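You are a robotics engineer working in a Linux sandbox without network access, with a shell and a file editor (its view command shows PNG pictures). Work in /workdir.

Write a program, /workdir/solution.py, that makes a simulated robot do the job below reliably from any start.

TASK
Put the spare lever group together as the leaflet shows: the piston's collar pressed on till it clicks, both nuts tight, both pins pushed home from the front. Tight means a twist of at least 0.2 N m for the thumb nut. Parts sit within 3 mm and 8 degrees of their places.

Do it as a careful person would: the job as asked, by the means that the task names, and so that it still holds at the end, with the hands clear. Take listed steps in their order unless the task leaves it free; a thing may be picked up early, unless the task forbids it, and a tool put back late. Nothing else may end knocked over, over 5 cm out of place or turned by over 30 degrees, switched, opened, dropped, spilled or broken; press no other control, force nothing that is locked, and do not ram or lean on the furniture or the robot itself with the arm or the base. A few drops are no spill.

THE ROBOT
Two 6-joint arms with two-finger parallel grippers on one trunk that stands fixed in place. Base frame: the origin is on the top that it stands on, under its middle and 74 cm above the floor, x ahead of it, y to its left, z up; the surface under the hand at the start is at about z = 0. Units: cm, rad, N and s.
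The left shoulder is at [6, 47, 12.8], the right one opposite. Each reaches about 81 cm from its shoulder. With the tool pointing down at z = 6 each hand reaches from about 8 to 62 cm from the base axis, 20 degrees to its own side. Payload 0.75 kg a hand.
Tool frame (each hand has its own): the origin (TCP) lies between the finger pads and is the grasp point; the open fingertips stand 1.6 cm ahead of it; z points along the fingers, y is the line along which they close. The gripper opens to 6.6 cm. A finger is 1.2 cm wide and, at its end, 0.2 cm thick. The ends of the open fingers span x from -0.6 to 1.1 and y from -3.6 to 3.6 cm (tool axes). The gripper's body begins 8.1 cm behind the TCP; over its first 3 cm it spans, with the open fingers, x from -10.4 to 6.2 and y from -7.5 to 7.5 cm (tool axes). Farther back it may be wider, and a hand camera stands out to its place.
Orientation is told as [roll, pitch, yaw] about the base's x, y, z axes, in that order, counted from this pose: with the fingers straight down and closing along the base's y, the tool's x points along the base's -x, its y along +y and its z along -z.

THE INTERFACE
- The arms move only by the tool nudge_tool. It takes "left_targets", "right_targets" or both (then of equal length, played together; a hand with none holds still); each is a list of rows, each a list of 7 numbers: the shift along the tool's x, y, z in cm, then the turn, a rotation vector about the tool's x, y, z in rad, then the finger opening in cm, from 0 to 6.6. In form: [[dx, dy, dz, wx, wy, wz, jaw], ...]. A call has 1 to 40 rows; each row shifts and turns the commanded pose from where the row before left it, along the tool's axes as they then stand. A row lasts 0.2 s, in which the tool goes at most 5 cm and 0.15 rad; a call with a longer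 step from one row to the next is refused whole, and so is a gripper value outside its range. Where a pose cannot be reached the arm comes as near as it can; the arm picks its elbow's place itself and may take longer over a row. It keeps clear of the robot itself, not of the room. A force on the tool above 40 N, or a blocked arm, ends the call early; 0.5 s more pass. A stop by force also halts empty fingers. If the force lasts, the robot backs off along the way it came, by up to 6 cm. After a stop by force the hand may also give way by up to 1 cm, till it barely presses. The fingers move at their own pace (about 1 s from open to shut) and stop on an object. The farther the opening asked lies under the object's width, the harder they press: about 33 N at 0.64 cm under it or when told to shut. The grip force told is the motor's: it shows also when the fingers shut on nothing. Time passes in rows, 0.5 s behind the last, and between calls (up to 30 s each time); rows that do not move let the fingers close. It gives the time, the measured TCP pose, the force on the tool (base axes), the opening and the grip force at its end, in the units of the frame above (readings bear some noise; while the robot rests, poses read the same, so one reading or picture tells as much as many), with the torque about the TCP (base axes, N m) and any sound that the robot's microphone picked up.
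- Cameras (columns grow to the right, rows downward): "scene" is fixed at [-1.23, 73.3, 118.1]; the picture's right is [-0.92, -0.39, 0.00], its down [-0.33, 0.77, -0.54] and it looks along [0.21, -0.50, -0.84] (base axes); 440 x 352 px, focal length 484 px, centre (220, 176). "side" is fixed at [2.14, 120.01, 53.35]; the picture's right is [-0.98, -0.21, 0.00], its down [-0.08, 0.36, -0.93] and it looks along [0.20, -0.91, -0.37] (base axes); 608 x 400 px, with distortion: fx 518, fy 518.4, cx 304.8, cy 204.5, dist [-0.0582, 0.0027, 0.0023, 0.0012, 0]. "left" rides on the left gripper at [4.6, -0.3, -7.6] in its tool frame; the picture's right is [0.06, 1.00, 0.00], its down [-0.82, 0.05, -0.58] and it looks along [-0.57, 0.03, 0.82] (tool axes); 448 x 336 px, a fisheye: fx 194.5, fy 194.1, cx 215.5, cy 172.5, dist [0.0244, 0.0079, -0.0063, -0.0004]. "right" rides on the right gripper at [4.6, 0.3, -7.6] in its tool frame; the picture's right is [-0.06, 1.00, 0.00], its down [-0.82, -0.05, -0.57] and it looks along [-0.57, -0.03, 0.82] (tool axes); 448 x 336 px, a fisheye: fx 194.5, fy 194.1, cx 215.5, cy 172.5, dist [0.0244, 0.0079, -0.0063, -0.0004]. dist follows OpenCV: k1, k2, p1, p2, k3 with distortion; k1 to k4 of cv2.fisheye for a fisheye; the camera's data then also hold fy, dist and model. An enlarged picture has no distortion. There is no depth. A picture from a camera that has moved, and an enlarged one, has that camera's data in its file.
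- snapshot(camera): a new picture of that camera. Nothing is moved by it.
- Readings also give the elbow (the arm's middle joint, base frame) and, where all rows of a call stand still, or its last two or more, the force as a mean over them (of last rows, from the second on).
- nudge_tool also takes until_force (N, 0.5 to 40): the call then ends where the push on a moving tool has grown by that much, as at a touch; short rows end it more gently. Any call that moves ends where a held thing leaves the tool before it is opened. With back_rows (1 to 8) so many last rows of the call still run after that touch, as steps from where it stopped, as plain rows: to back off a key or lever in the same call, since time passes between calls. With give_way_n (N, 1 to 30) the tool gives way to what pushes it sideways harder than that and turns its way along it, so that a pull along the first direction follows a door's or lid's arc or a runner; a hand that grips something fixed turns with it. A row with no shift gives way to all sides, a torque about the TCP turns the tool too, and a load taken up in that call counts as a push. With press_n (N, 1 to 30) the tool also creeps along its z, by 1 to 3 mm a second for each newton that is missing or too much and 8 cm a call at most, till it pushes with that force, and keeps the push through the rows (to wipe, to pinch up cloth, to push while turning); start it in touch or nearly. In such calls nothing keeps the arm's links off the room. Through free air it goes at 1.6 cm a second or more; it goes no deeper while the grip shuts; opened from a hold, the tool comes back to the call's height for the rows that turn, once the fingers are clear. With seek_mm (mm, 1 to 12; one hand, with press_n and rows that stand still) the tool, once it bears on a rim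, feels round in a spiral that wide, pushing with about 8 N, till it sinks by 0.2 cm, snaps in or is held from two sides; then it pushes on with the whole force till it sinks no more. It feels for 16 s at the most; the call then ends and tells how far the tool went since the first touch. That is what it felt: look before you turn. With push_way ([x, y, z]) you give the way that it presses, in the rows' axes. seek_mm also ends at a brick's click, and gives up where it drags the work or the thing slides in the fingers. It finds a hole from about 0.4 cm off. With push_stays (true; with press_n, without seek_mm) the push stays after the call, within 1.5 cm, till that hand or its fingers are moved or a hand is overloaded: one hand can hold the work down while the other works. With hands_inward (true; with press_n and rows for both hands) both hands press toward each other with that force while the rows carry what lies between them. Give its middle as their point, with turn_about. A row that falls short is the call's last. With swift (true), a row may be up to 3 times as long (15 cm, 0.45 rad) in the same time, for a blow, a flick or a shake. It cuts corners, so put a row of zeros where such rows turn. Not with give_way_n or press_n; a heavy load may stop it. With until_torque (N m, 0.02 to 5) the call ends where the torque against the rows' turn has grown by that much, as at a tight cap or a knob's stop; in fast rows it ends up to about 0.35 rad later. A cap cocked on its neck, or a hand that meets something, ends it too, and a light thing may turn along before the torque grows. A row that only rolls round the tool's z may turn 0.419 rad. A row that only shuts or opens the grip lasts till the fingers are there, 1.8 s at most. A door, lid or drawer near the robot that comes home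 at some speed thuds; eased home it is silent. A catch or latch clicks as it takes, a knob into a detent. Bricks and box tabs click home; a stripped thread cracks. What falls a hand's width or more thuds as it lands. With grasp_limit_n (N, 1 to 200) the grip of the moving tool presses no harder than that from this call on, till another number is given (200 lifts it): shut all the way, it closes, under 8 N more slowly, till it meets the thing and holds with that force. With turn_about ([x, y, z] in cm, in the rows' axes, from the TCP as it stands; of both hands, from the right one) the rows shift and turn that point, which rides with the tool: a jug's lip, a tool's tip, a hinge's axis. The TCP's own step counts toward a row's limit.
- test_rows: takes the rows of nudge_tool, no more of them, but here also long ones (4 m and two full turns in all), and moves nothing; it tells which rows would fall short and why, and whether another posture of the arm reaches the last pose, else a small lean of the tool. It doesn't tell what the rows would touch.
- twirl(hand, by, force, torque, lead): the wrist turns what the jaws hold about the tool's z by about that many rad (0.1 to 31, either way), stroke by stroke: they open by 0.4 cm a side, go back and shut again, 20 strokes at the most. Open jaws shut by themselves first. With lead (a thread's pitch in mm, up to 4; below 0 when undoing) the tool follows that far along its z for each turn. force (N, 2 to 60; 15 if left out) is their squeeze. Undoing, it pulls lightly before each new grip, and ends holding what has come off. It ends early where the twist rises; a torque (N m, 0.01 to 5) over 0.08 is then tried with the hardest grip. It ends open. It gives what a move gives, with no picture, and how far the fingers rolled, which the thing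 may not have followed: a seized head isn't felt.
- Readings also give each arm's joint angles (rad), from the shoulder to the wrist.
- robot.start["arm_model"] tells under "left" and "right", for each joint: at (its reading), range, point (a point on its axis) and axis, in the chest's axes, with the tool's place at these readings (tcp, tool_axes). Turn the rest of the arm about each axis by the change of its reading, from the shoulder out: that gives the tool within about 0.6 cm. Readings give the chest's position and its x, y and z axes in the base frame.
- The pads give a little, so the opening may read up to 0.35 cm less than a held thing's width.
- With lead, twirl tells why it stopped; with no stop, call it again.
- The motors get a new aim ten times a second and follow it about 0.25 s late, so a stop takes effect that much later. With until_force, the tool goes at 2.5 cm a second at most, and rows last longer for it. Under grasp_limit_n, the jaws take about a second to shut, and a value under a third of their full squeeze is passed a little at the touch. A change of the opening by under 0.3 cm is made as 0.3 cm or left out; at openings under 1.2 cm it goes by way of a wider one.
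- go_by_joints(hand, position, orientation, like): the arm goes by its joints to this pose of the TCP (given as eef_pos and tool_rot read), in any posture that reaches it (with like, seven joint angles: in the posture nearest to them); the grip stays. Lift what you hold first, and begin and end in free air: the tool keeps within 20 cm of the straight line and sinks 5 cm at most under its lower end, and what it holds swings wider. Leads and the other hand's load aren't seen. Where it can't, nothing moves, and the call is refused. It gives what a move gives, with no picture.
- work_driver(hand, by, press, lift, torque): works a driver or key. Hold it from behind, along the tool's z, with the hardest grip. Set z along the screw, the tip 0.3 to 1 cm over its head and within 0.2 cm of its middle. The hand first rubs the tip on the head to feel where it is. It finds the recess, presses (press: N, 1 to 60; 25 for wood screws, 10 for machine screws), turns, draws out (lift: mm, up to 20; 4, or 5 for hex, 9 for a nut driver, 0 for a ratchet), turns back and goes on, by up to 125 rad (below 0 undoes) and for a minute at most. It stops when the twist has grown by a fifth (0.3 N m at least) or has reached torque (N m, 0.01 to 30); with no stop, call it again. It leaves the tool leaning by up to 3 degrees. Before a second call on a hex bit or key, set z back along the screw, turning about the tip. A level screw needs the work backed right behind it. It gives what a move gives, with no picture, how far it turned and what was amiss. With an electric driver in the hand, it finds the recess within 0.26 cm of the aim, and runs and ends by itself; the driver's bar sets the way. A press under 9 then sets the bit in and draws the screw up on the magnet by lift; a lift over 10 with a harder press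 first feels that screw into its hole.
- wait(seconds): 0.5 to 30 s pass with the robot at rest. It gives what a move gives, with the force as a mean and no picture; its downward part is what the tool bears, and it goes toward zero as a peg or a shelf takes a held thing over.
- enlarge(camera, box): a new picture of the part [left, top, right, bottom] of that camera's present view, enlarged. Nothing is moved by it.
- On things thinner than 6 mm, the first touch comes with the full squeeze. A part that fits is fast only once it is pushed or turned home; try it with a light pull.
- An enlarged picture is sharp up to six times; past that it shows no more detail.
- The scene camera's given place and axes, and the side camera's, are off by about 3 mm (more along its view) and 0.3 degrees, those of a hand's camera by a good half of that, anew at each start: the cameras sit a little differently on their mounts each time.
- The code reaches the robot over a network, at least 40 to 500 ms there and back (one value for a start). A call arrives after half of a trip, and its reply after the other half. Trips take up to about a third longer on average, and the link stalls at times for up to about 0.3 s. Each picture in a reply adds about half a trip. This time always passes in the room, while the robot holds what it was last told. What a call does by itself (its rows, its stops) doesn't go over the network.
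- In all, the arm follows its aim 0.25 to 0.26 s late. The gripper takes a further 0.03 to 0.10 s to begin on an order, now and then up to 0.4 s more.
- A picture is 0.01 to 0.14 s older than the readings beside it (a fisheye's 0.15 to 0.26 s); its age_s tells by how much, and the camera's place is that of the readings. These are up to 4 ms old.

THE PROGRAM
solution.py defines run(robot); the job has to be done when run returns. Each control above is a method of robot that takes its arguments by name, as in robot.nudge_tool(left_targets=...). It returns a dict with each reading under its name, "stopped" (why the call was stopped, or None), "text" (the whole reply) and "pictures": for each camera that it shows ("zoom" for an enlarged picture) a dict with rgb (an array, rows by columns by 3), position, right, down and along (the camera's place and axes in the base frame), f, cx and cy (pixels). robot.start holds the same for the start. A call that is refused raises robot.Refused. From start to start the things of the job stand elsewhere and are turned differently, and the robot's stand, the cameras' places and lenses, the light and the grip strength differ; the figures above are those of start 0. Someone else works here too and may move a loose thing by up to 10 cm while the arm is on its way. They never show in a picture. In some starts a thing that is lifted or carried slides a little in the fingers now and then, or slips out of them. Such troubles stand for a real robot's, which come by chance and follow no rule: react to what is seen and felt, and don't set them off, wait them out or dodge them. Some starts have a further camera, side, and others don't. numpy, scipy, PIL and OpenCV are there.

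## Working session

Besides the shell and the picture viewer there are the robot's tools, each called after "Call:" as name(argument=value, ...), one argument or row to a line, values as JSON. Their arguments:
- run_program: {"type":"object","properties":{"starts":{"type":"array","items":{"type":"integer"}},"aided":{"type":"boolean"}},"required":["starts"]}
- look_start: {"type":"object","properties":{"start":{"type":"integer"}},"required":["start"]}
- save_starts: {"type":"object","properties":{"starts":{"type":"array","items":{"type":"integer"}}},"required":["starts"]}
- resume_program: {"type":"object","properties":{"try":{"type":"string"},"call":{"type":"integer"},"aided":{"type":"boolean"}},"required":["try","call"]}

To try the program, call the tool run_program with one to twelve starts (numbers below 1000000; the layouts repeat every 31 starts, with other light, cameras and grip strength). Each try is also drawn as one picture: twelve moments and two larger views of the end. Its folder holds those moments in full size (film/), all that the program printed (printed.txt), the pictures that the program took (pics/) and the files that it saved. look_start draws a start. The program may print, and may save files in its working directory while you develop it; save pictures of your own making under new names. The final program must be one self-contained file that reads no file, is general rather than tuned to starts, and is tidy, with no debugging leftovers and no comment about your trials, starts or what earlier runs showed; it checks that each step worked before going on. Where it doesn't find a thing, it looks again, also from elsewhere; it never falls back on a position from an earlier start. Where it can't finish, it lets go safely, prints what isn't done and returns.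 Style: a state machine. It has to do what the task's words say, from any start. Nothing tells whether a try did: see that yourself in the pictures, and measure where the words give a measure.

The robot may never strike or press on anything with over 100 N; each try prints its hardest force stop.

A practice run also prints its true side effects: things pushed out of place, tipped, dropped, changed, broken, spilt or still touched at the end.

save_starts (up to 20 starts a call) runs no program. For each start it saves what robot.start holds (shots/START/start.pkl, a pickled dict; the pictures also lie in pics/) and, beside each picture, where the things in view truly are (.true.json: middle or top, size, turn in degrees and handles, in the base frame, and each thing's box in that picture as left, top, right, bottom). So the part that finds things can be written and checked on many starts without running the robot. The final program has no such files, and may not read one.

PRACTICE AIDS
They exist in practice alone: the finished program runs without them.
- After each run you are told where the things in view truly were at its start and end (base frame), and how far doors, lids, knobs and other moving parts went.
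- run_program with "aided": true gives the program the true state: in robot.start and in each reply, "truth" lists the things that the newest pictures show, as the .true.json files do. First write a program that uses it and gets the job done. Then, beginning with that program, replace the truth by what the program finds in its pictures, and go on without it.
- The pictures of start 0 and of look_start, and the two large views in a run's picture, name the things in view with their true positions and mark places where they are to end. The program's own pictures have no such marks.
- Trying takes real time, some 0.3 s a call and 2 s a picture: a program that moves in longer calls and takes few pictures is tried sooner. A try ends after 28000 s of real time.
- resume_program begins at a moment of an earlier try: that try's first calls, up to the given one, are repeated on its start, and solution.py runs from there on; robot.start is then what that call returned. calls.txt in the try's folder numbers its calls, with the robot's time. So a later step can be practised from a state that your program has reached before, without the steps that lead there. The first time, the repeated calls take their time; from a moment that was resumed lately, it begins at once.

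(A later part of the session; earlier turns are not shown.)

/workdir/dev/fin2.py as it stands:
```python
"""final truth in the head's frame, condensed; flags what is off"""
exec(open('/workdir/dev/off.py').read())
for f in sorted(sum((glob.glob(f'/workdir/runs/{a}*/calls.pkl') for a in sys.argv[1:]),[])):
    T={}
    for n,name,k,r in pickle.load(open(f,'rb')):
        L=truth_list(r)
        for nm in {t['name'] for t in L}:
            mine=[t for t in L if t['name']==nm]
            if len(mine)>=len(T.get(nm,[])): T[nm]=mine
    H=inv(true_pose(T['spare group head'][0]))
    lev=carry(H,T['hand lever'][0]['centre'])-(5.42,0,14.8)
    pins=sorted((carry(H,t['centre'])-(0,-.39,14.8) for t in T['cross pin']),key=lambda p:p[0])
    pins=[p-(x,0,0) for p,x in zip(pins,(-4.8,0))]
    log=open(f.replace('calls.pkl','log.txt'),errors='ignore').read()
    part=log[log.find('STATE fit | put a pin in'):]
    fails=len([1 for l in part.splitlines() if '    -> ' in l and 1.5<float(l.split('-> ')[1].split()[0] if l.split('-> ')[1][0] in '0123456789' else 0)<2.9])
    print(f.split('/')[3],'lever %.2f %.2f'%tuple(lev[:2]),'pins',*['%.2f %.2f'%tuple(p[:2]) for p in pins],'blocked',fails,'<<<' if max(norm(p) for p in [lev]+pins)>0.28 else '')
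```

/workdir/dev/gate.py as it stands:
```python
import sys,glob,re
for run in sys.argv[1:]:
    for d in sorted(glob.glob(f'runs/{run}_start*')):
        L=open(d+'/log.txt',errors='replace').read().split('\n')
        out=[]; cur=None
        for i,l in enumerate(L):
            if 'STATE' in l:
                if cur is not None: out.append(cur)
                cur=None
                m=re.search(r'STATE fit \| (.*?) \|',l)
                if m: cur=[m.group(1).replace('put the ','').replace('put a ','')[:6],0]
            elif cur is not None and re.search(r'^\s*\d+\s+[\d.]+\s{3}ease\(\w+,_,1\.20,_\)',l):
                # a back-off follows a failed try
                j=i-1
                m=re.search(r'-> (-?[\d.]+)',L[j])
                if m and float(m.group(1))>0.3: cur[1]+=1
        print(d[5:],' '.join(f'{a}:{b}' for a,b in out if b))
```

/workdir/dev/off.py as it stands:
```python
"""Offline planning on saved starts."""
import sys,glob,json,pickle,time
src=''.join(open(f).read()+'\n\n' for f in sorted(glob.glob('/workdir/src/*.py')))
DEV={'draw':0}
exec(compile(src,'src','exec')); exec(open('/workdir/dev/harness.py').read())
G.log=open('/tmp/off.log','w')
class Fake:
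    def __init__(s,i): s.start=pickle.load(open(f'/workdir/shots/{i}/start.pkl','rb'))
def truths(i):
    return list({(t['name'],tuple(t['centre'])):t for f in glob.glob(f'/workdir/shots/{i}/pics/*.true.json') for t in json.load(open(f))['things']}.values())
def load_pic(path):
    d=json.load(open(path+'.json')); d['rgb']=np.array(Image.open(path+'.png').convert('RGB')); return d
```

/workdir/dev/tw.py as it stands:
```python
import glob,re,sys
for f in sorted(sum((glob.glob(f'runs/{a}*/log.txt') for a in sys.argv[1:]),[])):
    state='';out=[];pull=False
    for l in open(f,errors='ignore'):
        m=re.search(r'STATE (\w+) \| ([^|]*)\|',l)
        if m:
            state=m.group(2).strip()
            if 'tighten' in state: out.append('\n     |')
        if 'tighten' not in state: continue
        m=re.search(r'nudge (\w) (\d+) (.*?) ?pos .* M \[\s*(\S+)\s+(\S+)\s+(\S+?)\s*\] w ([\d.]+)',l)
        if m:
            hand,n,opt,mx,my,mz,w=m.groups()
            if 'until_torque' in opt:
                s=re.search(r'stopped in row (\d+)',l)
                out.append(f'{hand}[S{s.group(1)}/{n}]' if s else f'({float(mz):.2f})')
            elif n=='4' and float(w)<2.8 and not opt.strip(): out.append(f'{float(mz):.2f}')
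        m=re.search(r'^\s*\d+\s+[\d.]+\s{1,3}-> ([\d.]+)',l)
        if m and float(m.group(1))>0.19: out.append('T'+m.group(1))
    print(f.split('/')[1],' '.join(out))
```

Call:
run_program(
  starts=[224,225,226,227,228,229,230,231,232,233,234,235],
  aided=true,
)

```text
start 224: the program ran to its end; ended at 1434 s after 868 calls; force stops 0; side effects: none; picture: runs/066_start224/film.png
truly, at the start (base frame, cm): spare group head middle [38.2, -10.4, 7.9], turned -2.0 degrees; cylinder liner middle [20.1, -7.7, 3.2], turned 103.0 degrees; piston middle [47.6, 24.2, 6.4], turned -82.0 degrees; piston seal middle [35.1, 18.2, 0.4], turned 108.0 degrees; piston seal middle [36.8, 26.3, 0.4], turned 78.0 degrees; spacer ring middle [24.6, 9.3, 0.4], turned -165.0 degrees; cylinder cover middle [36.3, -29.2, 2.3], turned -90.0 degrees; hand lever middle [47.9, -35.7, 3.9], turned -90.0 degrees; cross pin middle [39.3, -38.6, 3.4], turned -90.0 degrees; cross pin middle [39.3, -43.6, 3.4], turned -90.0 degrees; piston collar middle [38.1, 4.8, 0.8], turned -103.0 degrees; thumb nut middle [29.1, -36.3, 1.6], turned -150.0 degrees; thumb nut middle [29.7, -46.2, 1.6], turned 47.0 degrees; crank nut middle [41.6, 43.4, 16.3], turned -90.0 degrees; mill crank middle [41.6, 39.2, 16.3], turned -90.0 degrees; mill hopper middle [41.6, 43.4, 11.5], turned -90.0 degrees
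truly, at the end (base frame, cm): spare group head middle [38.2, -10.4, 7.9], turned -2.0 degrees; cylinder liner middle [34.2, -10.2, 6.4], turned 100.0 degrees; piston middle [34.2, -10.2, 9.4], turned 177.0 degrees; piston seal middle [34.2, -10.2, 5.8], turned 36.0 degrees; piston seal middle [34.2, -10.2, 4.2], turned 27.0 degrees; spacer ring middle [34.2, -10.2, 5.0], turned -99.0 degrees; cylinder cover middle [34.3, -10.2, 10.1], turned 177.0 degrees; hand lever middle [39.6, -10.4, 14.8], turned -2.0 degrees; cross pin middle [29.4, -10.4, 14.8], turned -2.0 degrees; cross pin middle [34.2, -10.6, 14.8], turned -3.0 degrees; piston collar middle [34.2, -10.2, 7.1], turned -135.0 degrees; thumb nut middle [34.4, -5.6, 11.4], turned -116.0 degrees; thumb nut middle [34.0, -14.8, 11.4], turned 12.0 degrees; crank nut middle [41.6, 43.4, 16.3], turned -90.0 degrees; mill crank middle [41.6, 39.2, 16.3], turned -90.0 degrees; mill hopper middle [41.6, 43.4, 11.5], turned -90.0 degrees
[868] The lever group is put together.
calls 868 t 1434.1 real 954 cpu 88

start 225: the program ran to its end; ended at 1500 s after 790 calls; force stops 0; side effects: none; picture: runs/066_start225/film.png
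truly, at the start (base frame, cm): spare group head middle [31.2, -7.7, 7.9], turned -160.0 degrees; cylinder liner middle [23.8, 7.9, 3.2], turned -17.0 degrees; piston middle [44.5, 10.3, 6.4], turned 38.0 degrees; piston seal middle [27.3, 19.5, 0.4], turned -98.0 degrees; piston seal middle [23.2, 28.7, 0.4], turned -137.0 degrees; spacer ring middle [45.8, 28.9, 0.4], turned 135.0 degrees; cylinder cover middle [31.4, -28.0, 2.3], turned -94.0 degrees; hand lever middle [42.4, -35.3, 3.9], turned -94.0 degrees; cross pin middle [33.7, -37.6, 3.4], turned -94.0 degrees; cross pin middle [33.3, -42.6, 3.4], turned -94.0 degrees; piston collar middle [32.5, 12.3, 0.8], turned -111.0 degrees; thumb nut middle [23.8, -36.5, 1.6], turned -94.0 degrees; thumb nut middle [23.4, -42.5, 1.6], turned -94.0 degrees; crank nut middle [41.6, 43.4, 16.3], turned -90.0 degrees; mill crank middle [41.6, 39.2, 16.3], turned -90.0 degrees; mill hopper middle [41.6, 43.4, 11.5], turned -90.0 degrees
truly, at the end (base frame, cm): spare group head middle [31.2, -7.7, 7.9], turned -160.0 degrees; cylinder liner middle [34.9, -6.3, 6.4], turned -27.0 degrees; piston middle [34.9, -6.3, 9.4], turned 20.0 degrees; piston seal middle [34.9, -6.3, 5.8], turned 87.0 degrees; piston seal middle [34.9, -6.3, 4.2], turned 42.0 degrees; cylinder cover middle [34.8, -6.3, 10.1], turned -160.0 degrees; hand lever middle [29.8, -8.1, 14.8], turned -160.0 degrees; cross pin middle [39.3, -4.3, 14.8], turned -151.0 degrees; cross pin middle [34.8, -5.9, 14.8], turned -8.0 degrees; piston collar middle [34.9, -6.3, 7.1], turned -137.0 degrees; thumb nut middle [33.3, -2.0, 11.4], turned 170.0 degrees; thumb nut middle [36.5, -10.6, 11.4], turned -51.0 degrees; crank nut middle [41.6, 43.4, 16.3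], turned -90.0 degrees; mill crank middle [41.6, 39.2, 16.3], turned -90.0 degrees; mill hopper middle [41.6, 43.4, 11.5], turned -90.0 degrees; ring burr middle [41.6, 43.4, 8.0], turned -90.0 degrees
[790] The lever group is put together.
calls 790 t 1499.4 real 977 cpu 88

start 226: the program ran to its end; ended at 1627 s after 887 calls; force stops 0; side effects: none; picture: runs/066_start226/film.png
truly, at the start (base frame, cm): spare group head middle [32.7, -6.7, 7.9], turned -84.0 degrees; cylinder liner middle [19.4, 9.4, 3.2], turned 123.0 degrees; piston middle [39.7, 23.3, 6.4], turned -118.0 degrees; piston seal middle [19.2, -1.9, 0.4], turned -154.0 degrees; piston seal middle [10.3, 25.7, 0.4], turned -172.0 degrees; spacer ring middle [48.1, -1.4, 0.4], turned 65.0 degrees; cylinder cover middle [30.1, -25.4, 2.3], turned -89.0 degrees; hand lever middle [41.7, -31.7, 3.9], turned -89.0 degrees; cross pin middle [33.2, -34.8, 3.4], turned -89.0 degrees; cross pin middle [33.3, -39.8, 3.4], turned -89.0 degrees; piston collar middle [37.6, 8.9, 0.8], turned -92.0 degrees; thumb nut middle [23.3, -34.5, 1.6], turned -89.0 degrees; thumb nut middle [23.4, -40.5, 1.6], turned -89.0 degrees; crank nut middle [41.6, 43.4, 16.3], turned -90.0 degrees; mill crank middle [41.6, 39.2, 16.3], turned -90.0 degrees; mill hopper middle [41.6, 43.4, 11.5], turned -90.0 degrees
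truly, at the end (base frame, cm): spare group head middle [32.7, -6.7, 7.9], turned -84.0 degrees; cylinder liner middle [32.3, -2.7, 6.4], turned 41.0 degrees; piston middle [32.3, -2.7, 9.4], turned 96.0 degrees; piston seal middle [32.3, -2.7, 5.8], turned -147.0 degrees; piston seal middle [32.3, -2.8, 4.2], turned -6.0 degrees; spacer ring middle [32.3, -2.7, 5.0], turned 28.0 degrees; cylinder cover middle [32.3, -2.8, 10.1], turned -85.0 degrees; hand lever middle [32.9, -8.1, 14.8], turned -84.0 degrees; cross pin middle [31.5, 2.0, 14.8], turned -79.0 degrees; cross pin middle [31.9, -2.7, 14.8], turned -74.0 degrees; piston collar middle [32.3, -2.7, 7.1], turned -103.0 degrees; thumb nut middle [27.7, -3.2, 11.4], turned -153.0 degrees; thumb nut middle [36.9, -2.3, 11.4], turned -159.0 degrees; crank nut middle [41.6, 43.4, 16.3], turned -90.0 degrees; mill crank middle [41.6, 39.2, 16.3], turned -90.0 degrees; mill hopper middle [41.6, 43.4, 11.5], turned -90.0 degrees
[87] T: put the liner in: the liner is not where it was
[209] T: put the spacer ring on: the grip on the spacer ring is 0.00 cm wide
[887] The lever group is put together.
calls 887 t 1627.0 real 1012 cpu 83

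start 227: the program ran to its end; ended at 1403 s after 897 calls; force stops 0; side effects: none; picture: runs/066_start227/film.png
truly, at the start (base frame, cm): spare group head middle [36.3, 4.2, 7.9], turned -90.0 degrees; cylinder liner middle [44.6, 23.1, 3.2], turned 109.0 degrees; piston middle [44.7, 34.4, 6.4], turned -83.0 degrees; piston seal middle [13.1, 35.6, 0.4], turned -31.0 degrees; piston seal middle [23.8, 10.5, 0.4], turned -175.0 degrees; spacer ring middle [22.0, 21.5, 0.4], turned 154.0 degrees; cylinder cover middle [30.3, -17.8, 2.3], turned -111.0 degrees; hand lever middle [38.6, -28.1, 3.9], turned -111.0 degrees; cross pin middle [29.5, -27.7, 3.4], turned -111.0 degrees; cross pin middle [27.7, -32.4, 3.4], turned -111.0 degrees; piston collar middle [33.5, 23.2, 0.8], turned -76.0 degrees; thumb nut middle [20.5, -23.6, 1.6], turned -111.0 degrees; thumb nut middle [18.8, -30.2, 1.6], turned -149.0 degrees; parts board middle [30.2, -24.8, 2.4], turned -111.0 degrees; lever group leaflet middle [64.0, 4.4, 13.3], turned -90.0 degrees; mill crank middle [41.6, 49.2, 16.3], turned -90.0 degrees
truly, at the end (base frame, cm): spare group head middle [36.3, 4.2, 7.9], turned -90.0 degrees; cylinder liner middle [36.3, 8.2, 6.4], turned 20.0 degrees; piston middle [36.3, 8.2, 9.4], turned 90.0 degrees; piston seal middle [36.3, 8.2, 5.8], turned 123.0 degrees; piston seal middle [36.3, 8.2, 4.2], turned 71.0 degrees; spacer ring middle [36.3, 8.1, 5.0], turned 161.0 degrees; cylinder cover middle [36.3, 8.1, 10.1], turned 89.0 degrees; hand lever middle [36.3, 2.7, 14.8], turned -90.0 degrees; cross pin middle [35.9, 13.0, 14.8], turned -84.0 degrees; cross pin middle [35.9, 8.1, 14.8], turned -83.0 degrees; piston collar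 middle [36.3, 8.2, 7.1], turned -105.0 degrees; thumb nut middle [40.9, 8.2, 11.4], turned -19.0 degrees; thumb nut middle [31.7, 8.2, 11.4], turned 177.0 degrees; mill crank middle [41.6, 49.2, 16.3], turned -90.0 degrees; crank nut middle [41.6, 53.4, 16.3], turned -90.0 degrees; mill hopper middle [41.6, 53.4, 11.5], turned -90.0 degrees
[897] The lever group is put together.
calls 897 t 1403.1 real 978 cpu 87

start 228: the program ran to its end; ended at 1534 s after 943 calls; force stops 0; side effects: none; picture: runs/066_start228/film.png
truly, at the start (base frame, cm): spare group head middle [36.6, 6.1, 7.9], turned -93.0 degrees; cylinder liner middle [23.1, 9.8, 3.2], turned 133.0 degrees; piston middle [47.5, 33.5, 6.4], turned -79.0 degrees; piston seal middle [17.4, 31.2, 0.4], turned -158.0 degrees; piston seal middle [37.0, 33.2, 0.4], turned 134.0 degrees; spacer ring middle [49.0, 16.5, 0.4], turned 136.0 degrees; cylinder cover middle [31.5, -17.6, 2.3], turned -121.0 degrees; hand lever middle [37.9, -29.2, 3.9], turned -121.0 degrees; cross pin middle [29.1, -27.2, 3.4], turned -121.0 degrees; cross pin middle [26.5, -31.5, 3.4], turned -121.0 degrees; piston collar middle [27.3, 26.7, 0.8], turned -60.0 degrees; thumb nut middle [20.9, -21.7, 1.6], turned -121.0 degrees; thumb nut middle [17.2, -28.3, 1.6], turned -85.0 degrees; parts board middle [30.3, -24.5, 2.4], turned -121.0 degrees; lever group leaflet middle [64.1, 1.7, 13.3], turned -89.0 degrees; mill crank middle [41.6, 49.2, 16.3], turned -90.0 degrees
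truly, at the end (base frame, cm): spare group head middle [36.6, 6.1, 7.9], turned -93.0 degrees; cylinder liner middle [36.9, 10.1, 6.4], turned 132.0 degrees; piston middle [36.8, 10.1, 9.4], turned 87.0 degrees; piston seal middle [36.9, 10.1, 4.2], turned -139.0 degrees; piston seal middle [36.9, 10.1, 5.8], turned 70.0 degrees; spacer ring middle [36.8, 10.1, 5.0], turned -157.0 degrees; cylinder cover middle [36.8, 10.0, 10.1], turned 87.0 degrees; hand lever middle [36.6, 4.6, 14.8], turned -93.0 degrees; cross pin middle [36.7, 14.9, 14.8], turned -85.0 degrees; cross pin middle [36.4, 10.1, 14.8], turned -83.0 degrees; piston collar middle [36.8, 10.1, 7.1], turned -78.0 degrees; thumb nut middle [41.4, 9.8, 11.4], turned -49.0 degrees; thumb nut middle [32.2, 10.4, 11.4], turned -53.0 degrees; mill crank middle [41.6, 49.2, 16.3], turned -90.0 degrees; crank nut middle [41.6, 53.4, 16.3], turned -90.0 degrees; mill hopper middle [41.6, 53.4, 11.5], turned -90.0 degrees
[734] T: put the lever on: the right arm stopped in row 7 (right hand): the held thing left the tool; the comma
[943] The lever group is put together.
calls 943 t 1534.2 real 1029 cpu 96

start 229: the program ran to its end; ended at 1598 s after 984 calls; force stops 0; side effects: none; picture: runs/066_start229/film.png
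truly, at the start (base frame, cm): spare group head middle [39.3, 6.4, 7.9], turned -74.0 degrees; cylinder liner middle [29.6, 23.5, 3.2], turned 173.0 degrees; piston middle [46.1, 31.8, 6.4], turned -139.0 degrees; piston seal middle [29.0, 37.8, 0.4], turned 118.0 degrees; piston seal middle [9.7, 15.1, 0.4], turned 73.0 degrees; spacer ring middle [24.2, 12.1, 0.4], turned -131.0 degrees; cylinder cover middle [28.6, -12.9, 2.3], turned -91.0 degrees; hand lever middle [40.0, -19.7, 3.9], turned -91.0 degrees; cross pin middle [31.4, -22.5, 3.4], turned -91.0 degrees; cross pin middle [31.3, -27.5, 3.4], turned -91.0 degrees; piston collar middle [40.7, 24.3, 0.8], turned -97.0 degrees; thumb nut middle [20.0, -21.4, 1.6], turned 146.0 degrees; thumb nut middle [21.4, -27.8, 1.6], turned -91.0 degrees; parts board middle [31.0, -19.5, 2.4], turned -91.0 degrees; lever group leaflet middle [62.0, 0.5, 13.3], turned -85.0 degrees; mill crank middle [41.6, 49.2, 16.3], turned -90.0 degrees
truly, at the end (base frame, cm): spare group head middle [39.3, 6.4, 7.9], turned -74.0 degrees; cylinder liner middle [38.2, 10.2, 6.4], turned 150.0 degrees; piston middle [38.2, 10.2, 9.4], turned 106.0 degrees; piston seal middle [38.2, 10.2, 5.8], turned 83.0 degrees; piston seal middle [38.2, 10.2, 4.2], turned 38.0 degrees; spacer ring middle [38.2, 10.2, 5.0], turned -173.0 degrees; cylinder cover middle [38.2, 10.2, 10.1], turned -75.0 degrees; hand lever middle [39.7, 5.0, 14.8], turned -74.0 degrees; cross pin middle [36.5, 14.7, 14.8], turned -71.0 degrees; cross pin middle [37.8, 10.1, 14.8], turned -70.0 degrees; piston collar middle [38.2, 10.2, 7.1], turned -109.0 degrees; thumb nut middle [33.8, 9.0, 11.4], turned 117.0 degrees; thumb nut middle [42.6, 11.5, 11.4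], turned 20.0 degrees; mill crank middle [41.6, 49.2, 16.3], turned -90.0 degrees; crank nut middle [41.6, 53.4, 16.3], turned -90.0 degrees; mill hopper middle [41.6, 53.4, 11.5], turned -90.0 degrees
[152] T: put the piston in: the left arm stopped in row 7 (left hand): the held thing left the tool; the comman
[308] T: put the collar on: the collar is not where it was
[984] The lever group is put together.
calls 984 t 1597.9 real 1052 cpu 104

start 230: the program ran to its end; ended at 1546 s after 966 calls; force stops 0; side effects: none; picture: runs/066_start230/film.png
truly, at the start (base frame, cm): spare group head middle [40.4, -1.2, 7.9], turned -140.0 degrees; cylinder liner middle [20.6, 3.1, 3.2], turned -57.0 degrees; piston middle [47.5, 25.6, 6.4], turned -84.0 degrees; piston seal middle [38.3, 35.8, 0.4], turned -99.0 degrees; piston seal middle [23.2, 31.4, 0.4], turned 175.0 degrees; spacer ring middle [46.4, 17.0, 0.4], turned 76.0 degrees; cylinder cover middle [24.3, -21.4, 2.3], turned -95.0 degrees; hand lever middle [35.2, -28.9, 3.9], turned -95.0 degrees; cross pin middle [26.4, -31.1, 3.4], turned -95.0 degrees; cross pin middle [26.0, -36.1, 3.4], turned -95.0 degrees; piston collar middle [35.0, 19.5, 0.8], turned 141.0 degrees; thumb nut middle [16.6, -29.8, 1.6], turned -95.0 degrees; thumb nut middle [16.1, -35.8, 1.6], turned -95.0 degrees; parts board middle [26.2, -28.0, 2.4], turned -95.0 degrees; lever group leaflet middle [63.9, -1.7, 13.3], turned -90.0 degrees; mill crank middle [41.6, 44.2, 16.3], turned -90.0 degrees
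truly, at the end (base frame, cm): spare group head middle [40.6, -1.3, 7.9], turned -138.0 degrees; cylinder liner middle [43.6, 1.4, 6.4], turned -26.0 degrees; piston middle [43.5, 1.4, 9.4], turned -138.0 degrees; piston seal middle [43.5, 1.4, 5.8], turned -25.0 degrees; spacer ring middle [43.5, 1.4, 5.0], turned 112.0 degrees; cylinder cover middle [43.5, 1.4, 10.1], turned 42.0 degrees; hand lever middle [39.6, -2.3, 14.8], turned -138.0 degrees; cross pin middle [46.8, 4.9, 14.8], turned -128.0 degrees; cross pin middle [43.3, 1.7, 14.8], turned -128.0 degrees; piston collar middle [43.5, 1.4, 7.1], turned 44.0 degrees; thumb nut middle [40.5, 4.8, 11.4], turned -114.0 degrees; thumb nut middle [46.7, -2.0, 11.4], turned 39.0 degrees; crank nut middle [41.6, 48.4, 16.3], turned -90.0 degrees; mill crank middle [41.6, 44.2, 16.3], turned -90.0 degrees; mill hopper middle [41.6, 48.4, 11.5], turned -90.0 degrees; ring burr middle [41.6, 48.4, 8.0], turned -90.0 degrees
[713] T: tighten a thumb nut: the right arm stopped in row 4 (right hand): the held thing left the tool; the co
[966] The lever group is put together.
calls 966 t 1545.9 real 947 cpu 86

start 231: the program ran to its end; ended at 1625 s after 832 calls; force stops 0; side effects: none; picture: runs/066_start231/film.png
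truly, at the start (base frame, cm): spare group head middle [26.9, -8.4, 7.9], turned 7.0 degrees; cylinder liner middle [41.6, 5.4, 3.2], turned -69.0 degrees; piston middle [34.1, 23.3, 6.4], turned -94.0 degrees; piston seal middle [14.0, 16.2, 0.4], turned 80.0 degrees; piston seal middle [36.1, 15.5, 0.4], turned 126.0 degrees; spacer ring middle [46.5, -4.4, 0.4], turned -24.0 degrees; cylinder cover middle [27.6, -29.9, 2.3], turned -68.0 degrees; hand lever middle [40.7, -31.7, 3.9], turned -68.0 degrees; cross pin middle [33.9, -37.6, 3.4], turned -68.0 degrees; cross pin middle [35.8, -42.3, 3.4], turned -68.0 degrees; piston collar middle [45.0, 15.2, 0.8], turned -96.0 degrees; thumb nut middle [23.8, -39.6, 1.6], turned 154.0 degrees; thumb nut middle [26.8, -46.5, 1.6], turned -68.0 degrees; crank nut middle [41.6, 43.4, 16.3], turned -90.0 degrees; mill hopper middle [41.6, 43.4, 11.5], turned -90.0 degrees; mill crank middle [41.6, 39.2, 16.3], turned -90.0 degrees
truly, at the end (base frame, cm): spare group head middle [26.9, -8.4, 7.9], turned 7.0 degrees; cylinder liner middle [23.0, -8.8, 6.4], turned 4.0 degrees; piston middle [23.0, -8.9, 9.4], turned -173.0 degrees; piston seal middle [23.0, -8.9, 5.8], turned -110.0 degrees; cylinder cover middle [23.0, -8.9, 10.1], turned 7.0 degrees; hand lever middle [28.3, -8.1, 14.8], turned 7.0 degrees; cross pin middle [18.3, -9.9, 14.8], turned 11.0 degrees; cross pin middle [23.1, -9.3, 14.8], turned 7.0 degrees; piston collar middle [23.0, -8.9, 7.1], turned -99.0 degrees; thumb nut middle [22.4, -4.3, 11.4], turned 159.0 degrees; thumb nut middle [23.5, -13.5, 11.4], turned -92.0 degrees; crank nut middle [41.6, 43.4, 16.3], turned -90.0 degrees; mill crank middle [41.6, 39.2, 16.3], turned -90.0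 degrees; mill hopper middle [41.6, 43.4, 11.5], turned -90.0 degrees; ring burr middle [41.6, 43.4, 8.0], turned -90.0 degrees; scrap tray middle [26.6, 50.4, 1.0], turned -90.0 degrees
[281] T: put the collar on: the left arm stopped in row 7 (left hand): the held thing left the tool; the comman
[740] T: put a pin in: the right arm fell short
[747] T: put a pin in: the right arm fell short
[832] The lever group is put together.
calls 832 t 1624.3 real 992 cpu 82

start 232: the program ran to its end; ended at 1837 s after 854 calls; force stops 0; side effects: none; picture: runs/066_start232/film.png
truly, at the start (base frame, cm): spare group head middle [35.7, -1.4, 7.9], turned -88.0 degrees; cylinder liner middle [27.9, 24.9, 3.2], turned -58.0 degrees; piston middle [45.2, 23.5, 6.4], turned 54.0 degrees; piston seal middle [45.0, 14.8, 0.4], turned -47.0 degrees; piston seal middle [45.8, -7.1, 0.4], turned 91.0 degrees; spacer ring middle [30.4, 16.0, 0.4], turned -74.0 degrees; cylinder cover middle [34.5, -23.1, 2.3], turned -92.0 degrees; hand lever middle [45.7, -30.1, 3.9], turned -92.0 degrees; cross pin middle [36.9, -32.7, 3.4], turned -92.0 degrees; cross pin middle [36.7, -37.7, 3.4], turned -92.0 degrees; piston collar middle [46.7, 4.3, 0.8], turned -103.0 degrees; thumb nut middle [27.1, -31.8, 1.6], turned -92.0 degrees; thumb nut middle [26.0, -39.6, 1.6], turned -146.0 degrees; crank nut middle [41.6, 43.4, 16.3], turned -90.0 degrees; mill crank middle [41.6, 39.2, 16.3], turned -90.0 degrees; mill hopper middle [41.6, 43.4, 11.5], turned -90.0 degrees
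truly, at the end (base frame, cm): spare group head middle [35.7, -1.4, 7.9], turned -88.0 degrees; cylinder liner middle [35.5, 2.6, 6.4], turned -65.0 degrees; piston middle [35.5, 2.5, 9.4], turned -87.0 degrees; piston seal middle [35.5, 2.5, 4.2], turned -42.0 degrees; piston seal middle [35.5, 2.5, 5.8], turned 48.0 degrees; cylinder cover middle [35.5, 2.5, 10.1], turned 92.0 degrees; hand lever middle [35.8, -2.9, 14.8], turned -87.0 degrees; cross pin middle [34.9, 7.3, 14.8], turned -84.0 degrees; cross pin middle [35.1, 2.5, 14.8], turned -84.0 degrees; piston collar middle [35.5, 2.5, 7.1], turned -96.0 degrees; thumb nut middle [30.9, 2.4, 11.4], turned -166.0 degrees; thumb nut middle [40.1, 2.8, 11.4], turned -177.0 degrees; crank nut middle [41.6, 43.4, 16.3], turned -90.0 degrees; mill crank middle [41.6, 39.2, 16.3], turned -90.0 degrees; mill hopper middle [41.6, 43.4, 11.5], turned -90.0 degrees; ring burr middle [41.6, 43.4, 8.0], turned -90.0 degrees
[854] The lever group is put together.
calls 854 t 1837.0 real 1072 cpu 88

start 233: the program ran to its end; ended at 1604 s after 912 calls; force stops 0; side effects: none; picture: runs/066_start233/film.png
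truly, at the start (base frame, cm): spare group head middle [35.6, 6.4, 7.9], turned -90.0 degrees; cylinder liner middle [36.7, 22.9, 3.2], turned 1.0 degrees; piston middle [34.5, 36.6, 6.4], turned -33.0 degrees; piston seal middle [23.4, 14.6, 0.4], turned 15.0 degrees; piston seal middle [47.1, -5.9, 0.4], turned -91.0 degrees; spacer ring middle [20.8, 31.1, 0.4], turned -153.0 degrees; cylinder cover middle [32.2, -17.2, 2.3], turned -88.0 degrees; hand lever middle [43.9, -23.4, 3.9], turned -88.0 degrees; cross pin middle [35.4, -26.6, 3.4], turned -88.0 degrees; cross pin middle [35.6, -31.6, 3.4], turned -88.0 degrees; piston collar middle [49.3, 21.4, 0.8], turned -111.0 degrees; thumb nut middle [25.5, -26.5, 1.6], turned -88.0 degrees; thumb nut middle [25.7, -32.5, 1.6], turned -88.0 degrees; parts board middle [34.9, -23.7, 2.4], turned -88.0 degrees; lever group leaflet middle [64.7, 3.1, 13.3], turned -89.0 degrees
truly, at the end (base frame, cm): spare group head middle [35.6, 6.4, 7.9], turned -90.0 degrees; cylinder liner middle [35.6, 10.4, 6.4], turned -108.0 degrees; piston middle [35.6, 10.4, 9.4], turned 90.0 degrees; piston seal middle [35.6, 10.3, 5.8], turned 49.0 degrees; cylinder cover middle [35.6, 10.3, 10.1], turned 90.0 degrees; hand lever middle [35.6, 4.9, 14.8], turned -90.0 degrees; cross pin middle [35.2, 15.2, 14.8], turned -82.0 degrees; cross pin middle [35.2, 10.4, 14.8], turned -81.0 degrees; piston collar middle [35.6, 10.4, 7.1], turned -65.0 degrees; thumb nut middle [31.0, 10.4, 11.4], turned -58.0 degrees; thumb nut middle [40.2, 10.4, 11.4], turned -23.0 degrees; mill crank middle [41.6, 49.2, 16.3], turned -90.0 degrees; crank nut middle [41.6, 53.4, 16.3], turned -90.0 degrees; mill hopper middle [41.6, 53.4, 11.5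], turned -90.0 degrees; ring burr middle [41.6, 53.4, 8.0], turned -90.0 degrees; worn cone burr middle [27.6, 46.4, 2.0], turned -90.0 degrees
[912] The lever group is put together.
calls 912 t 1603.7 real 1001 cpu 96

start 234: the program ran to its end; ended at 1464 s after 859 calls; force stops 0; side effects: none; picture: runs/066_start234/film.png
truly, at the start (base frame, cm): spare group head middle [22.6, 3.9, 7.9], turned 92.0 degrees; cylinder liner middle [41.3, 14.6, 3.2], turned -15.0 degrees; piston middle [43.5, 29.8, 6.4], turned -131.0 degrees; piston seal middle [4.6, 12.2, 0.4], turned 91.0 degrees; piston seal middle [12.6, 32.5, 0.4], turned -155.0 degrees; spacer ring middle [22.5, 19.1, 0.4], turned -83.0 degrees; cylinder cover middle [21.5, -19.0, 2.3], turned -87.0 degrees; hand lever middle [33.4, -24.9, 3.9], turned -87.0 degrees; cross pin middle [24.9, -28.3, 3.4], turned -87.0 degrees; cross pin middle [25.2, -33.3, 3.4], turned -87.0 degrees; piston collar middle [30.7, 21.3, 0.8], turned -120.0 degrees; thumb nut middle [15.0, -28.4, 1.6], turned -87.0 degrees; thumb nut middle [15.6, -36.2, 1.6], turned 148.0 degrees; crank nut middle [36.6, 48.4, 16.3], turned -90.0 degrees; mill crank middle [36.6, 44.2, 16.3], turned -90.0 degrees; mill hopper middle [36.6, 48.4, 11.5], turned -90.0 degrees
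truly, at the end (base frame, cm): spare group head middle [22.6, 3.9, 7.9], turned 92.0 degrees; cylinder liner middle [22.8, -0.1, 6.4], turned -26.0 degrees; piston middle [22.7, 0.0, 9.4], turned 92.0 degrees; piston seal middle [22.8, 0.0, 5.8], turned 110.0 degrees; piston seal middle [22.7, -0.1, 4.2], turned -21.0 degrees; spacer ring middle [22.8, -0.1, 5.0], turned -104.0 degrees; cylinder cover middle [22.8, 0.0, 10.1], turned -88.0 degrees; hand lever middle [22.5, 5.3, 14.8], turned 93.0 degrees; cross pin middle [23.4, -4.8, 14.8], turned 92.0 degrees; cross pin middle [23.1, 0.0, 14.8], turned 92.0 degrees; piston collar middle [22.7, 0.0, 7.1], turned -140.0 degrees; thumb nut middle [18.2, -0.3, 11.4], turned -149.0 degrees; thumb nut middle [27.4, 0.1, 11.4], turned -42.0 degrees; crank nut middle [36.6, 48.4, 16.3], turned -90.0 degrees; mill crank middle [36.6, 44.2, 16.3], turned -90.0 degrees; mill hopper middle [36.6, 48.4, 11.5], turned -90.0 degrees
[208] T: put the spacer ring on: the spacer ring is not where it was
[859] The lever group is put together.
calls 859 t 1464.0 real 997 cpu 91

start 235: the program ran to its end; ended at 1541 s after 889 calls; force stops 0; side effects: none; picture: runs/066_start235/film.png
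truly, at the start (base frame, cm): spare group head middle [34.0, 3.6, 7.9], turned -93.0 degrees; cylinder liner middle [34.1, 33.2, 3.2], turned -118.0 degrees; piston middle [48.2, 30.7, 6.4], turned -7.0 degrees; piston seal middle [45.3, 11.5, 0.4], turned 52.0 degrees; piston seal middle [20.4, 4.4, 0.4], turned -68.0 degrees; spacer ring middle [29.9, 20.1, 0.4], turned 87.0 degrees; cylinder cover middle [29.0, -17.2, 2.3], turned -108.0 degrees; hand lever middle [37.9, -27.0, 3.9], turned -108.0 degrees; cross pin middle [28.8, -27.2, 3.4], turned -108.0 degrees; cross pin middle [27.3, -31.9, 3.4], turned -108.0 degrees; piston collar middle [39.3, 25.0, 0.8], turned -79.0 degrees; thumb nut middle [19.6, -23.7, 1.6], turned -108.0 degrees; thumb nut middle [17.8, -29.4, 1.6], turned -108.0 degrees; mill crank middle [41.6, 49.2, 16.3], turned -90.0 degrees; crank nut middle [41.6, 53.4, 16.3], turned -90.0 degrees; mill hopper middle [41.6, 53.4, 11.5], turned -90.0 degrees
truly, at the end (base frame, cm): spare group head middle [34.0, 3.6, 7.9], turned -93.0 degrees; cylinder liner middle [34.2, 7.6, 6.4], turned -150.0 degrees; piston middle [34.2, 7.5, 9.4], turned -93.0 degrees; piston seal middle [34.2, 7.6, 5.8], turned 177.0 degrees; piston seal middle [34.2, 7.5, 4.2], turned -150.0 degrees; spacer ring middle [34.2, 7.6, 5.0], turned 87.0 degrees; cylinder cover middle [34.2, 7.5, 10.1], turned 86.0 degrees; hand lever middle [33.9, 2.1, 14.8], turned -94.0 degrees; cross pin middle [34.1, 12.4, 14.8], turned -84.0 degrees; cross pin middle [33.8, 7.5, 14.8], turned -89.0 degrees; piston collar middle [34.2, 7.5, 7.1], turned -104.0 degrees; thumb nut middle [29.6, 7.9, 11.4], turned 143.0 degrees; thumb nut middle [38.8, 7.3, 11.4], turned 12.0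 degrees; mill crank middle [41.6, 49.2, 16.3], turned -90.0 degrees; crank nut middle [41.6, 53.4, 16.3], turned -90.0 degrees; mill hopper middle [41.6, 53.4, 11.5], turned -90.0 degrees
[889] The lever group is put together.
calls 889 t 1540.9 real 1009 cpu 103
```

```bash
cd /workdir; python3 dev/gate.py 066; python3 dev/fin2.py 066; python3 dev/tw.py 066 | cut -c1-200; sed -n '/^ *70[5-9] /,/^ *73[0-9] /p' runs/066_start230/log.txt | cut -c1-250 | head -50
```

```text
066_start224 
066_start225 
066_start226 
066_start227 
066_start228 
066_start229 lever :1
066_start230 pin in:3
066_start231 
066_start232 
066_start233 
066_start234 
066_start235 
066_start224 lever -0.02 0.05 pins 0.01 0.08 0.01 0.05 blocked 0 
066_start225 lever 0.03 -0.10 pins 0.03 -0.03 0.00 -0.07 blocked 0 
066_start226 lever -0.01 0.05 pins 0.02 0.11 -0.06 0.01 blocked 0 
066_start227 lever 0.08 0.00 pins -0.00 -0.01 0.10 -0.01 blocked 0 
066_start228 lever 0.08 0.08 pins 0.01 0.03 0.02 -0.02 blocked 0 
066_start229 lever 0.04 -0.00 pins 0.05 -0.01 0.03 -0.03 blocked 0 
066_start230 lever -0.01 0.07 pins 0.04 -0.07 -0.01 -0.03 blocked 1 
066_start231 lever 0.01 0.13 pins 0.08 -0.05 0.12 -0.04 blocked 0 
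066_start232 lever 0.08 0.05 pins 0.08 -0.11 0.08 -0.07 blocked 0 
066_start233 lever 0.08 0.00 pins 0.00 -0.01 0.00 -0.01 blocked 0 
066_start234 lever -0.02 0.05 pins 0.08 -0.11 0.08 0.03 blocked 0 
066_start235 lever 0.08 -0.02 pins 0.01 0.03 0.12 -0.01 blocked 0 
066_start224 
     | (0.03) (0.04) (0.02) (0.17) r[S3/30] 0.21 0.27 0.32 0.39 0.49 T0.40 
     | (0.04) (0.06) r[S28/30] 0.18 0.18 0.22 0.22 0.26 0.27 0.29 0.20 0.15 0.10 0.17 0.33 0.36 0.41 T0.35
066_start225 
     | (0.08) (0.06) (0.01) (0.02) (0.04) (0.04) r[S16/30] 0.23 0.38 0.41 T0.35 
     | (0.10) (0.14) (0.10) (0.19) r[S6/30] 0.19 0.15 0.18 0.22 0.28 0.28 0.30 0.33 0.13 0.29 0.39 0.40 T0.36
066_start226 
     | (0.03) (0.05) (0.05) (0.07) r[S19/30] 0.24 0.24 0.39 0.43 T0.37 
     | (0.09) (0.07) (0.10) (0.12) r[S30/30] 0.18 0.23 0.23 0.22 0.24 0.21 0.25 0.30 0.21 0.13 0.29 0.30 0.31 0.33 0.36 0.36 0.11 0.21 0.36 0.31 0.45 T0.34
066_start227 
     | (0.00) (0.07) (0.00) (0.07) l[S29/30] 0.29 0.34 0.33 0.30 0.20 0.21 0.40 0.41 T0.37 
     | (0.11) (0.06) (0.08) (0.13) (0.18) l[S19/30] 0.14 0.20 0.11 0.23 0.25 0.20 0.26 0.29 0.23 0.13 0.30 0.34 0.15 0.32 0.35 0.34 0.18 0.15 0.30 0.41 0.41 T0.37
066_start228 
     | (0.05) (0.07) (0.04) (0.03) (0.04) (0.18) l[S3/30] 0.17 0.26 0.27 0.35 0.36 0.45 T0.37 
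     | (0.12) (0.05) (0.10) (0.12) (0.15) l[S22/30] 0.14 0.20 0.21 0.27 0.27 0.16 0.13 0.11 0.22 0.11 0.34 0.19 0.16 0.28 0.33 0.33 0.18 0.21 0.30 0.37 0.41 T0.35
066_start229 
     | (0.07) (0.03) (0.07) (0.09) (0.07) l[S21/30] 0.23 0.23 0.30 0.32 0.36 0.48 T0.38 
     | (0.09) (0.07) (0.11) (0.10) (0.12) l[S21/30] 0.09 0.16 0.27 0.24 0.25 0.29 0.26 0.24 0.12 0.28 0.21 0.24 0.24 0.17 0.26 0.38 0.25 0.15 0.34 0.38 0.36 0.42 T0.35
066_start230 
     | (0.04) (0.02) (0.04) (0.04) (0.16) l[S4/30] 0.30 0.42 0.48 T0.41 
     | r[S9/34] 0.25 0.28 0.22 0.15 0.29 0.36 0.35 0.01 
     | 
     | r[S3/34] 0.15 0.33 0.43 0.48 T0.39
066_start231 
     | (0.00) (0.07) (0.03) (0.17) r[S5/30] 0.26 0.32 0.38 0.45 T0.37 
     | (0.11) (0.13) (0.13) r[S28/30] 0.18 0.27 0.22 0.24 0.22 0.24 0.23 0.33 0.20 0.29 0.36 0.33 0.29 0.35 0.51 T0.39
066_start232 
     | (0.08) (0.05) (0.02) (0.04) (0.07) l[S29/30] 0.21 0.27 0.32 0.36 0.45 T0.36 
     | (0.10) (0.09) (0.08) l[S27/29] 0.15 0.19 0.15 0.16 0.24 0.26 0.29 0.28 0.40 0.45 T0.37
066_start233 
     | (0.06) (0.09) (0.04) l[S25/31] 0.20 0.35 0.40 T0.34 
     | (0.08) (0.08) (0.05) (0.08) (0.13) (0.11) l[S6/30] 0.13 0.15 0.15 0.09 0.10 0.15 0.18 0.21 0.23 0.13 0.20 0.26 0.25 0.50 T0.33
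066_start234 
     | (0.06) (0.05) (0.03) (0.06) (0.04) (-0.01) (0.15) r[S6/30] 0.18 0.19 0.29 0.37 0.47 T0.38 
     | (0.07) (0.06) (0.07) (0.13) l[S13/30] 0.20 0.26 0.28 0.28 0.28 0.25 0.28 0.30 0.21 0.35 0.30 0.36 0.30 0.43 0.45 T0.40
066_start235 
     | (0.05) (0.04) (0.03) (0.20) l[S3/30] 0.28 0.38 0.39 T0.35 
     | (0.11) (0.07) (0.08) (0.08) (0.20) l[S18/30] 0.23 0.22 0.20 0.08 0.02 0.13 0.16 0.18 0.10 0.27 0.14 0.33 0.34 0.31 0.32 0.40 0.17 0.23 0.30 0.40 0.44 T0.38
 705 1165.2   . nudge r 2 {'grasp_limit_n': 200} pos [46.1  -2.65 13.24] F [-11.1 -11.9  -2.3] M [ 0.17 -0.16 -0.02] w 2.51 32.5  
 706 1166.6   . nudge r 4  pos [46.1  -2.64 13.25] F [-3.8 -3.  -0.7] M [-0.06 -0.2   0.25] w 2.51 32.9  
 707 1168.0   . nudge r 4  pos [46.11 -2.64 13.26] F [3.  3.3 3.2] M [-0.45  0.01  0.28] w 2.53 32.4  
 708 1169.4   . nudge r 4  pos [46.1  -2.63 13.28] F [2.4 4.4 3.5] M [-0.34  0.02  0.22] w 2.53 32.4  
 709 1170.8   . nudge r 4  pos [46.09 -2.62 13.29] F [3.  4.6 4.1] M [-0.32  0.03  0.15] w 2.49 33.5  
 710 1172.3   . nudge r 4  pos [46.1  -2.62 13.34] F [2.5 2.8 1. ] M [-0.27 -0.01  0.29] w 2.46 32.9  
 711 1173.7   . nudge r 4  pos [46.13 -2.63 13.35] F [3.4 4.1 2.7] M [-0.22  0.    0.36] w 2.46 33.2  
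 712 1175.2   . nudge r 4  pos [46.13 -2.64 13.35] F [11.2 11.9  9.3] M [-0.44  0.24  0.35] w 2.44 33.2  
 713 1177.1   . nudge r 4  pos [46.29 -2.98 13.99] F [-3.7 -3.2 -2.3] M [ 0.19 -0.07  0.01] w 0.0 22.8 ['stopped in row 4 (right hand): the held thing left the tool; the commanded pose is now the measured one'] 
 713 1177.1  TRACE play < pull_up < tighten < turn_nut < fasten
 713 1177.1  CHECKPOINT t713 713
 713 1177.1  PRINT Trouble while trying to tighten a thumb nut: the right arm stopped in row 4 (right hand): the held thing left the tool; the commanded pose is now the measured one
 713 1177.1  STATE recover | tighten a thumb nut | real 757 cpu 64
 713 1177.1  check_load(left,_)
 713 1177.1  retreat(left)
 713 1177.1  check_load(right,_)
 713 1177.1  retreat(right)
 714 1178.9   . nudge r 3 {'grasp_limit_n': 200} pos [46.29 -2.98 14.  ] F [-3.8 -3.2 -1. ] M [ 0.17 -0.12 -0.01] w 0.79 0.1  
 714 1178.9   withdraw(right,_)
 715 1180.7    . nudge r 6  pos [46.35 -3.06 17.38] F [ 0.9 -0.5 -4.9] M [ 0.14 -0.03  0.04] w 0.79 0.1  
 715 1180.7  STATE fasten | tighten a thumb nut | real 758 cpu 64
 715 1180.7  grasp_nut(thumb nut)
 716 1182.5   . nudge r 2  pos [46.35 -3.01 17.62] F [-1.8 -2.3 -6.3] M [ 0.2  -0.16 -0.01] w 3.19 0.0  
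 716 1182.5   approach(right,_)
 716 1182.5    park(left)
 716 1182.5    travel(right,_,_)
 716 1182.5     check_table(right)
 718 1185.5     . nudge r 11  pos [45.94 -3.04 15.59] F [8.  9.1 2.8] M [-0.14  0.16 -0.02] w 3.19 0.1  
 719 1185.5     see group head OK score 0.76 n 507 chi 11.3 off [ 0.02 -0.18 -0.03] [-0.5  0.5 -1.5] sd 0.14 err [ 0.06  0.01 -0.  ] tilt 0.1/0 yaw -137.9/-138.0 cpu 0.2
 719 1185.5     see thumb nut OK score 0.63 n 114 chi 13.2 off [ 0.04 -0.08  0.15] [2.4 2.6 0.2] sd 0.15 err [ 0.03 -0.01 -0.03] tilt 1.6/0 yaw -107.8/45.0 cpu 0.0
 720 1187.1   . nudge r 3  pos [46.54 -2.58 14.88] F [-13.8 -15.1  -5.5] M [ 0.12 -0.25 -0.01] w 3.19 0.1  
 720 1187.1     settled across 0.06 along 0.08 turn 0.5 band [1.07 1.03 1.02 0.78 0.95 1.02]
 720 1187.1   ease(right,_,0.90,_)
 721 1188.6    . nudge r 4  pos [46.55 -2.6  13.99] F [3.6 3.1 4.5] M [-0.21  0.18 -0.01] w 3.19 0.0  
 722 1190.0    . nudge r 4  pos [46.59 -2.53 13.13] F [15.8 16.1  4. ] M [-0.16  0.25  0.03] w 3.19 0.1  
 723 1191.0    . nudge r 2  pos [46.54 -2.58 12.99] F [14.9 16.   2.9] M [-0.18  0.18  0.01] w 3.19 0.1  
 723 1191.0    -> -0.01
 723 1191.0  tighten(_)
 723 1191.0     settled across 0.05 along -0.01 turn 0.1 band [1.07 1.03 1.02 0.78 0.95 1.02]
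 723 1191.0     settled across 0.05 along -0.01 turn 0.1 band [1.07 1.03 1.02 0.78 0.95 1.02]
 724 1192.3   . nudge r 2 {'grasp_limit_n': 200} pos [46.5  -2.53 13.01] F [3.1 5.6 0.1] M [-0.18  0.05 -0.06] w 2.53 32.9  
 725 1193.8   . nudge r 34 {'until_torque': 0.18} pos [46.55 -2.54 13.03] F [-4.  -3.5  0.8] M [ 0.06 -0.04 -0.16] w 2.51 33.2 ['stopped in row 3 (right hand): the torque grew by the amount asked; the commanded pose is now the measured one'] 
 726 1195.6   . nudge r 3  pos [46.54 -2.56 13.04] F [-4.8 -4.3 -2.2] M [ 0.17 -0.15  0.01] w 3.21 0.2  
 727 1196.9   . nudge r 3  pos [46.54 -2.56 12.93] F [6.  7.3 2.4] M [-0.17  0.08 -0.04] w 3.21 0.1  
 727 1196.9     settled across 0.07 along -0.07 turn 0.4 band [1.07 1.03 1.02 0.78 0.95 1.02]
 727 1196.9     settled across 0.07 along -0.07 turn 0.4 band [1.07 1.03 1.02 0.78 0.95 1.02]
 728 1198.1   . nudge r 2 {'grasp_limit_n': 200} pos [46.52 -2.53 12.9 ] F [-0.5  0.6  0.6] M [-0.07 -0.01 -0.01] w 2.55 32.7  
 729 1199.5   . nudge r 4  pos [46.51 -2.53 12.9 ] F [6.6 7.2 6.5] M [-0.41  0.01  0.15] w 2.53 33.1  
 730 1200.9   . nudge r 4  pos [46.51 -2.53 12.92] F [1.  1.7 0.7] M [-0.3  -0.09  0.33] w 2.53 32.8  
```

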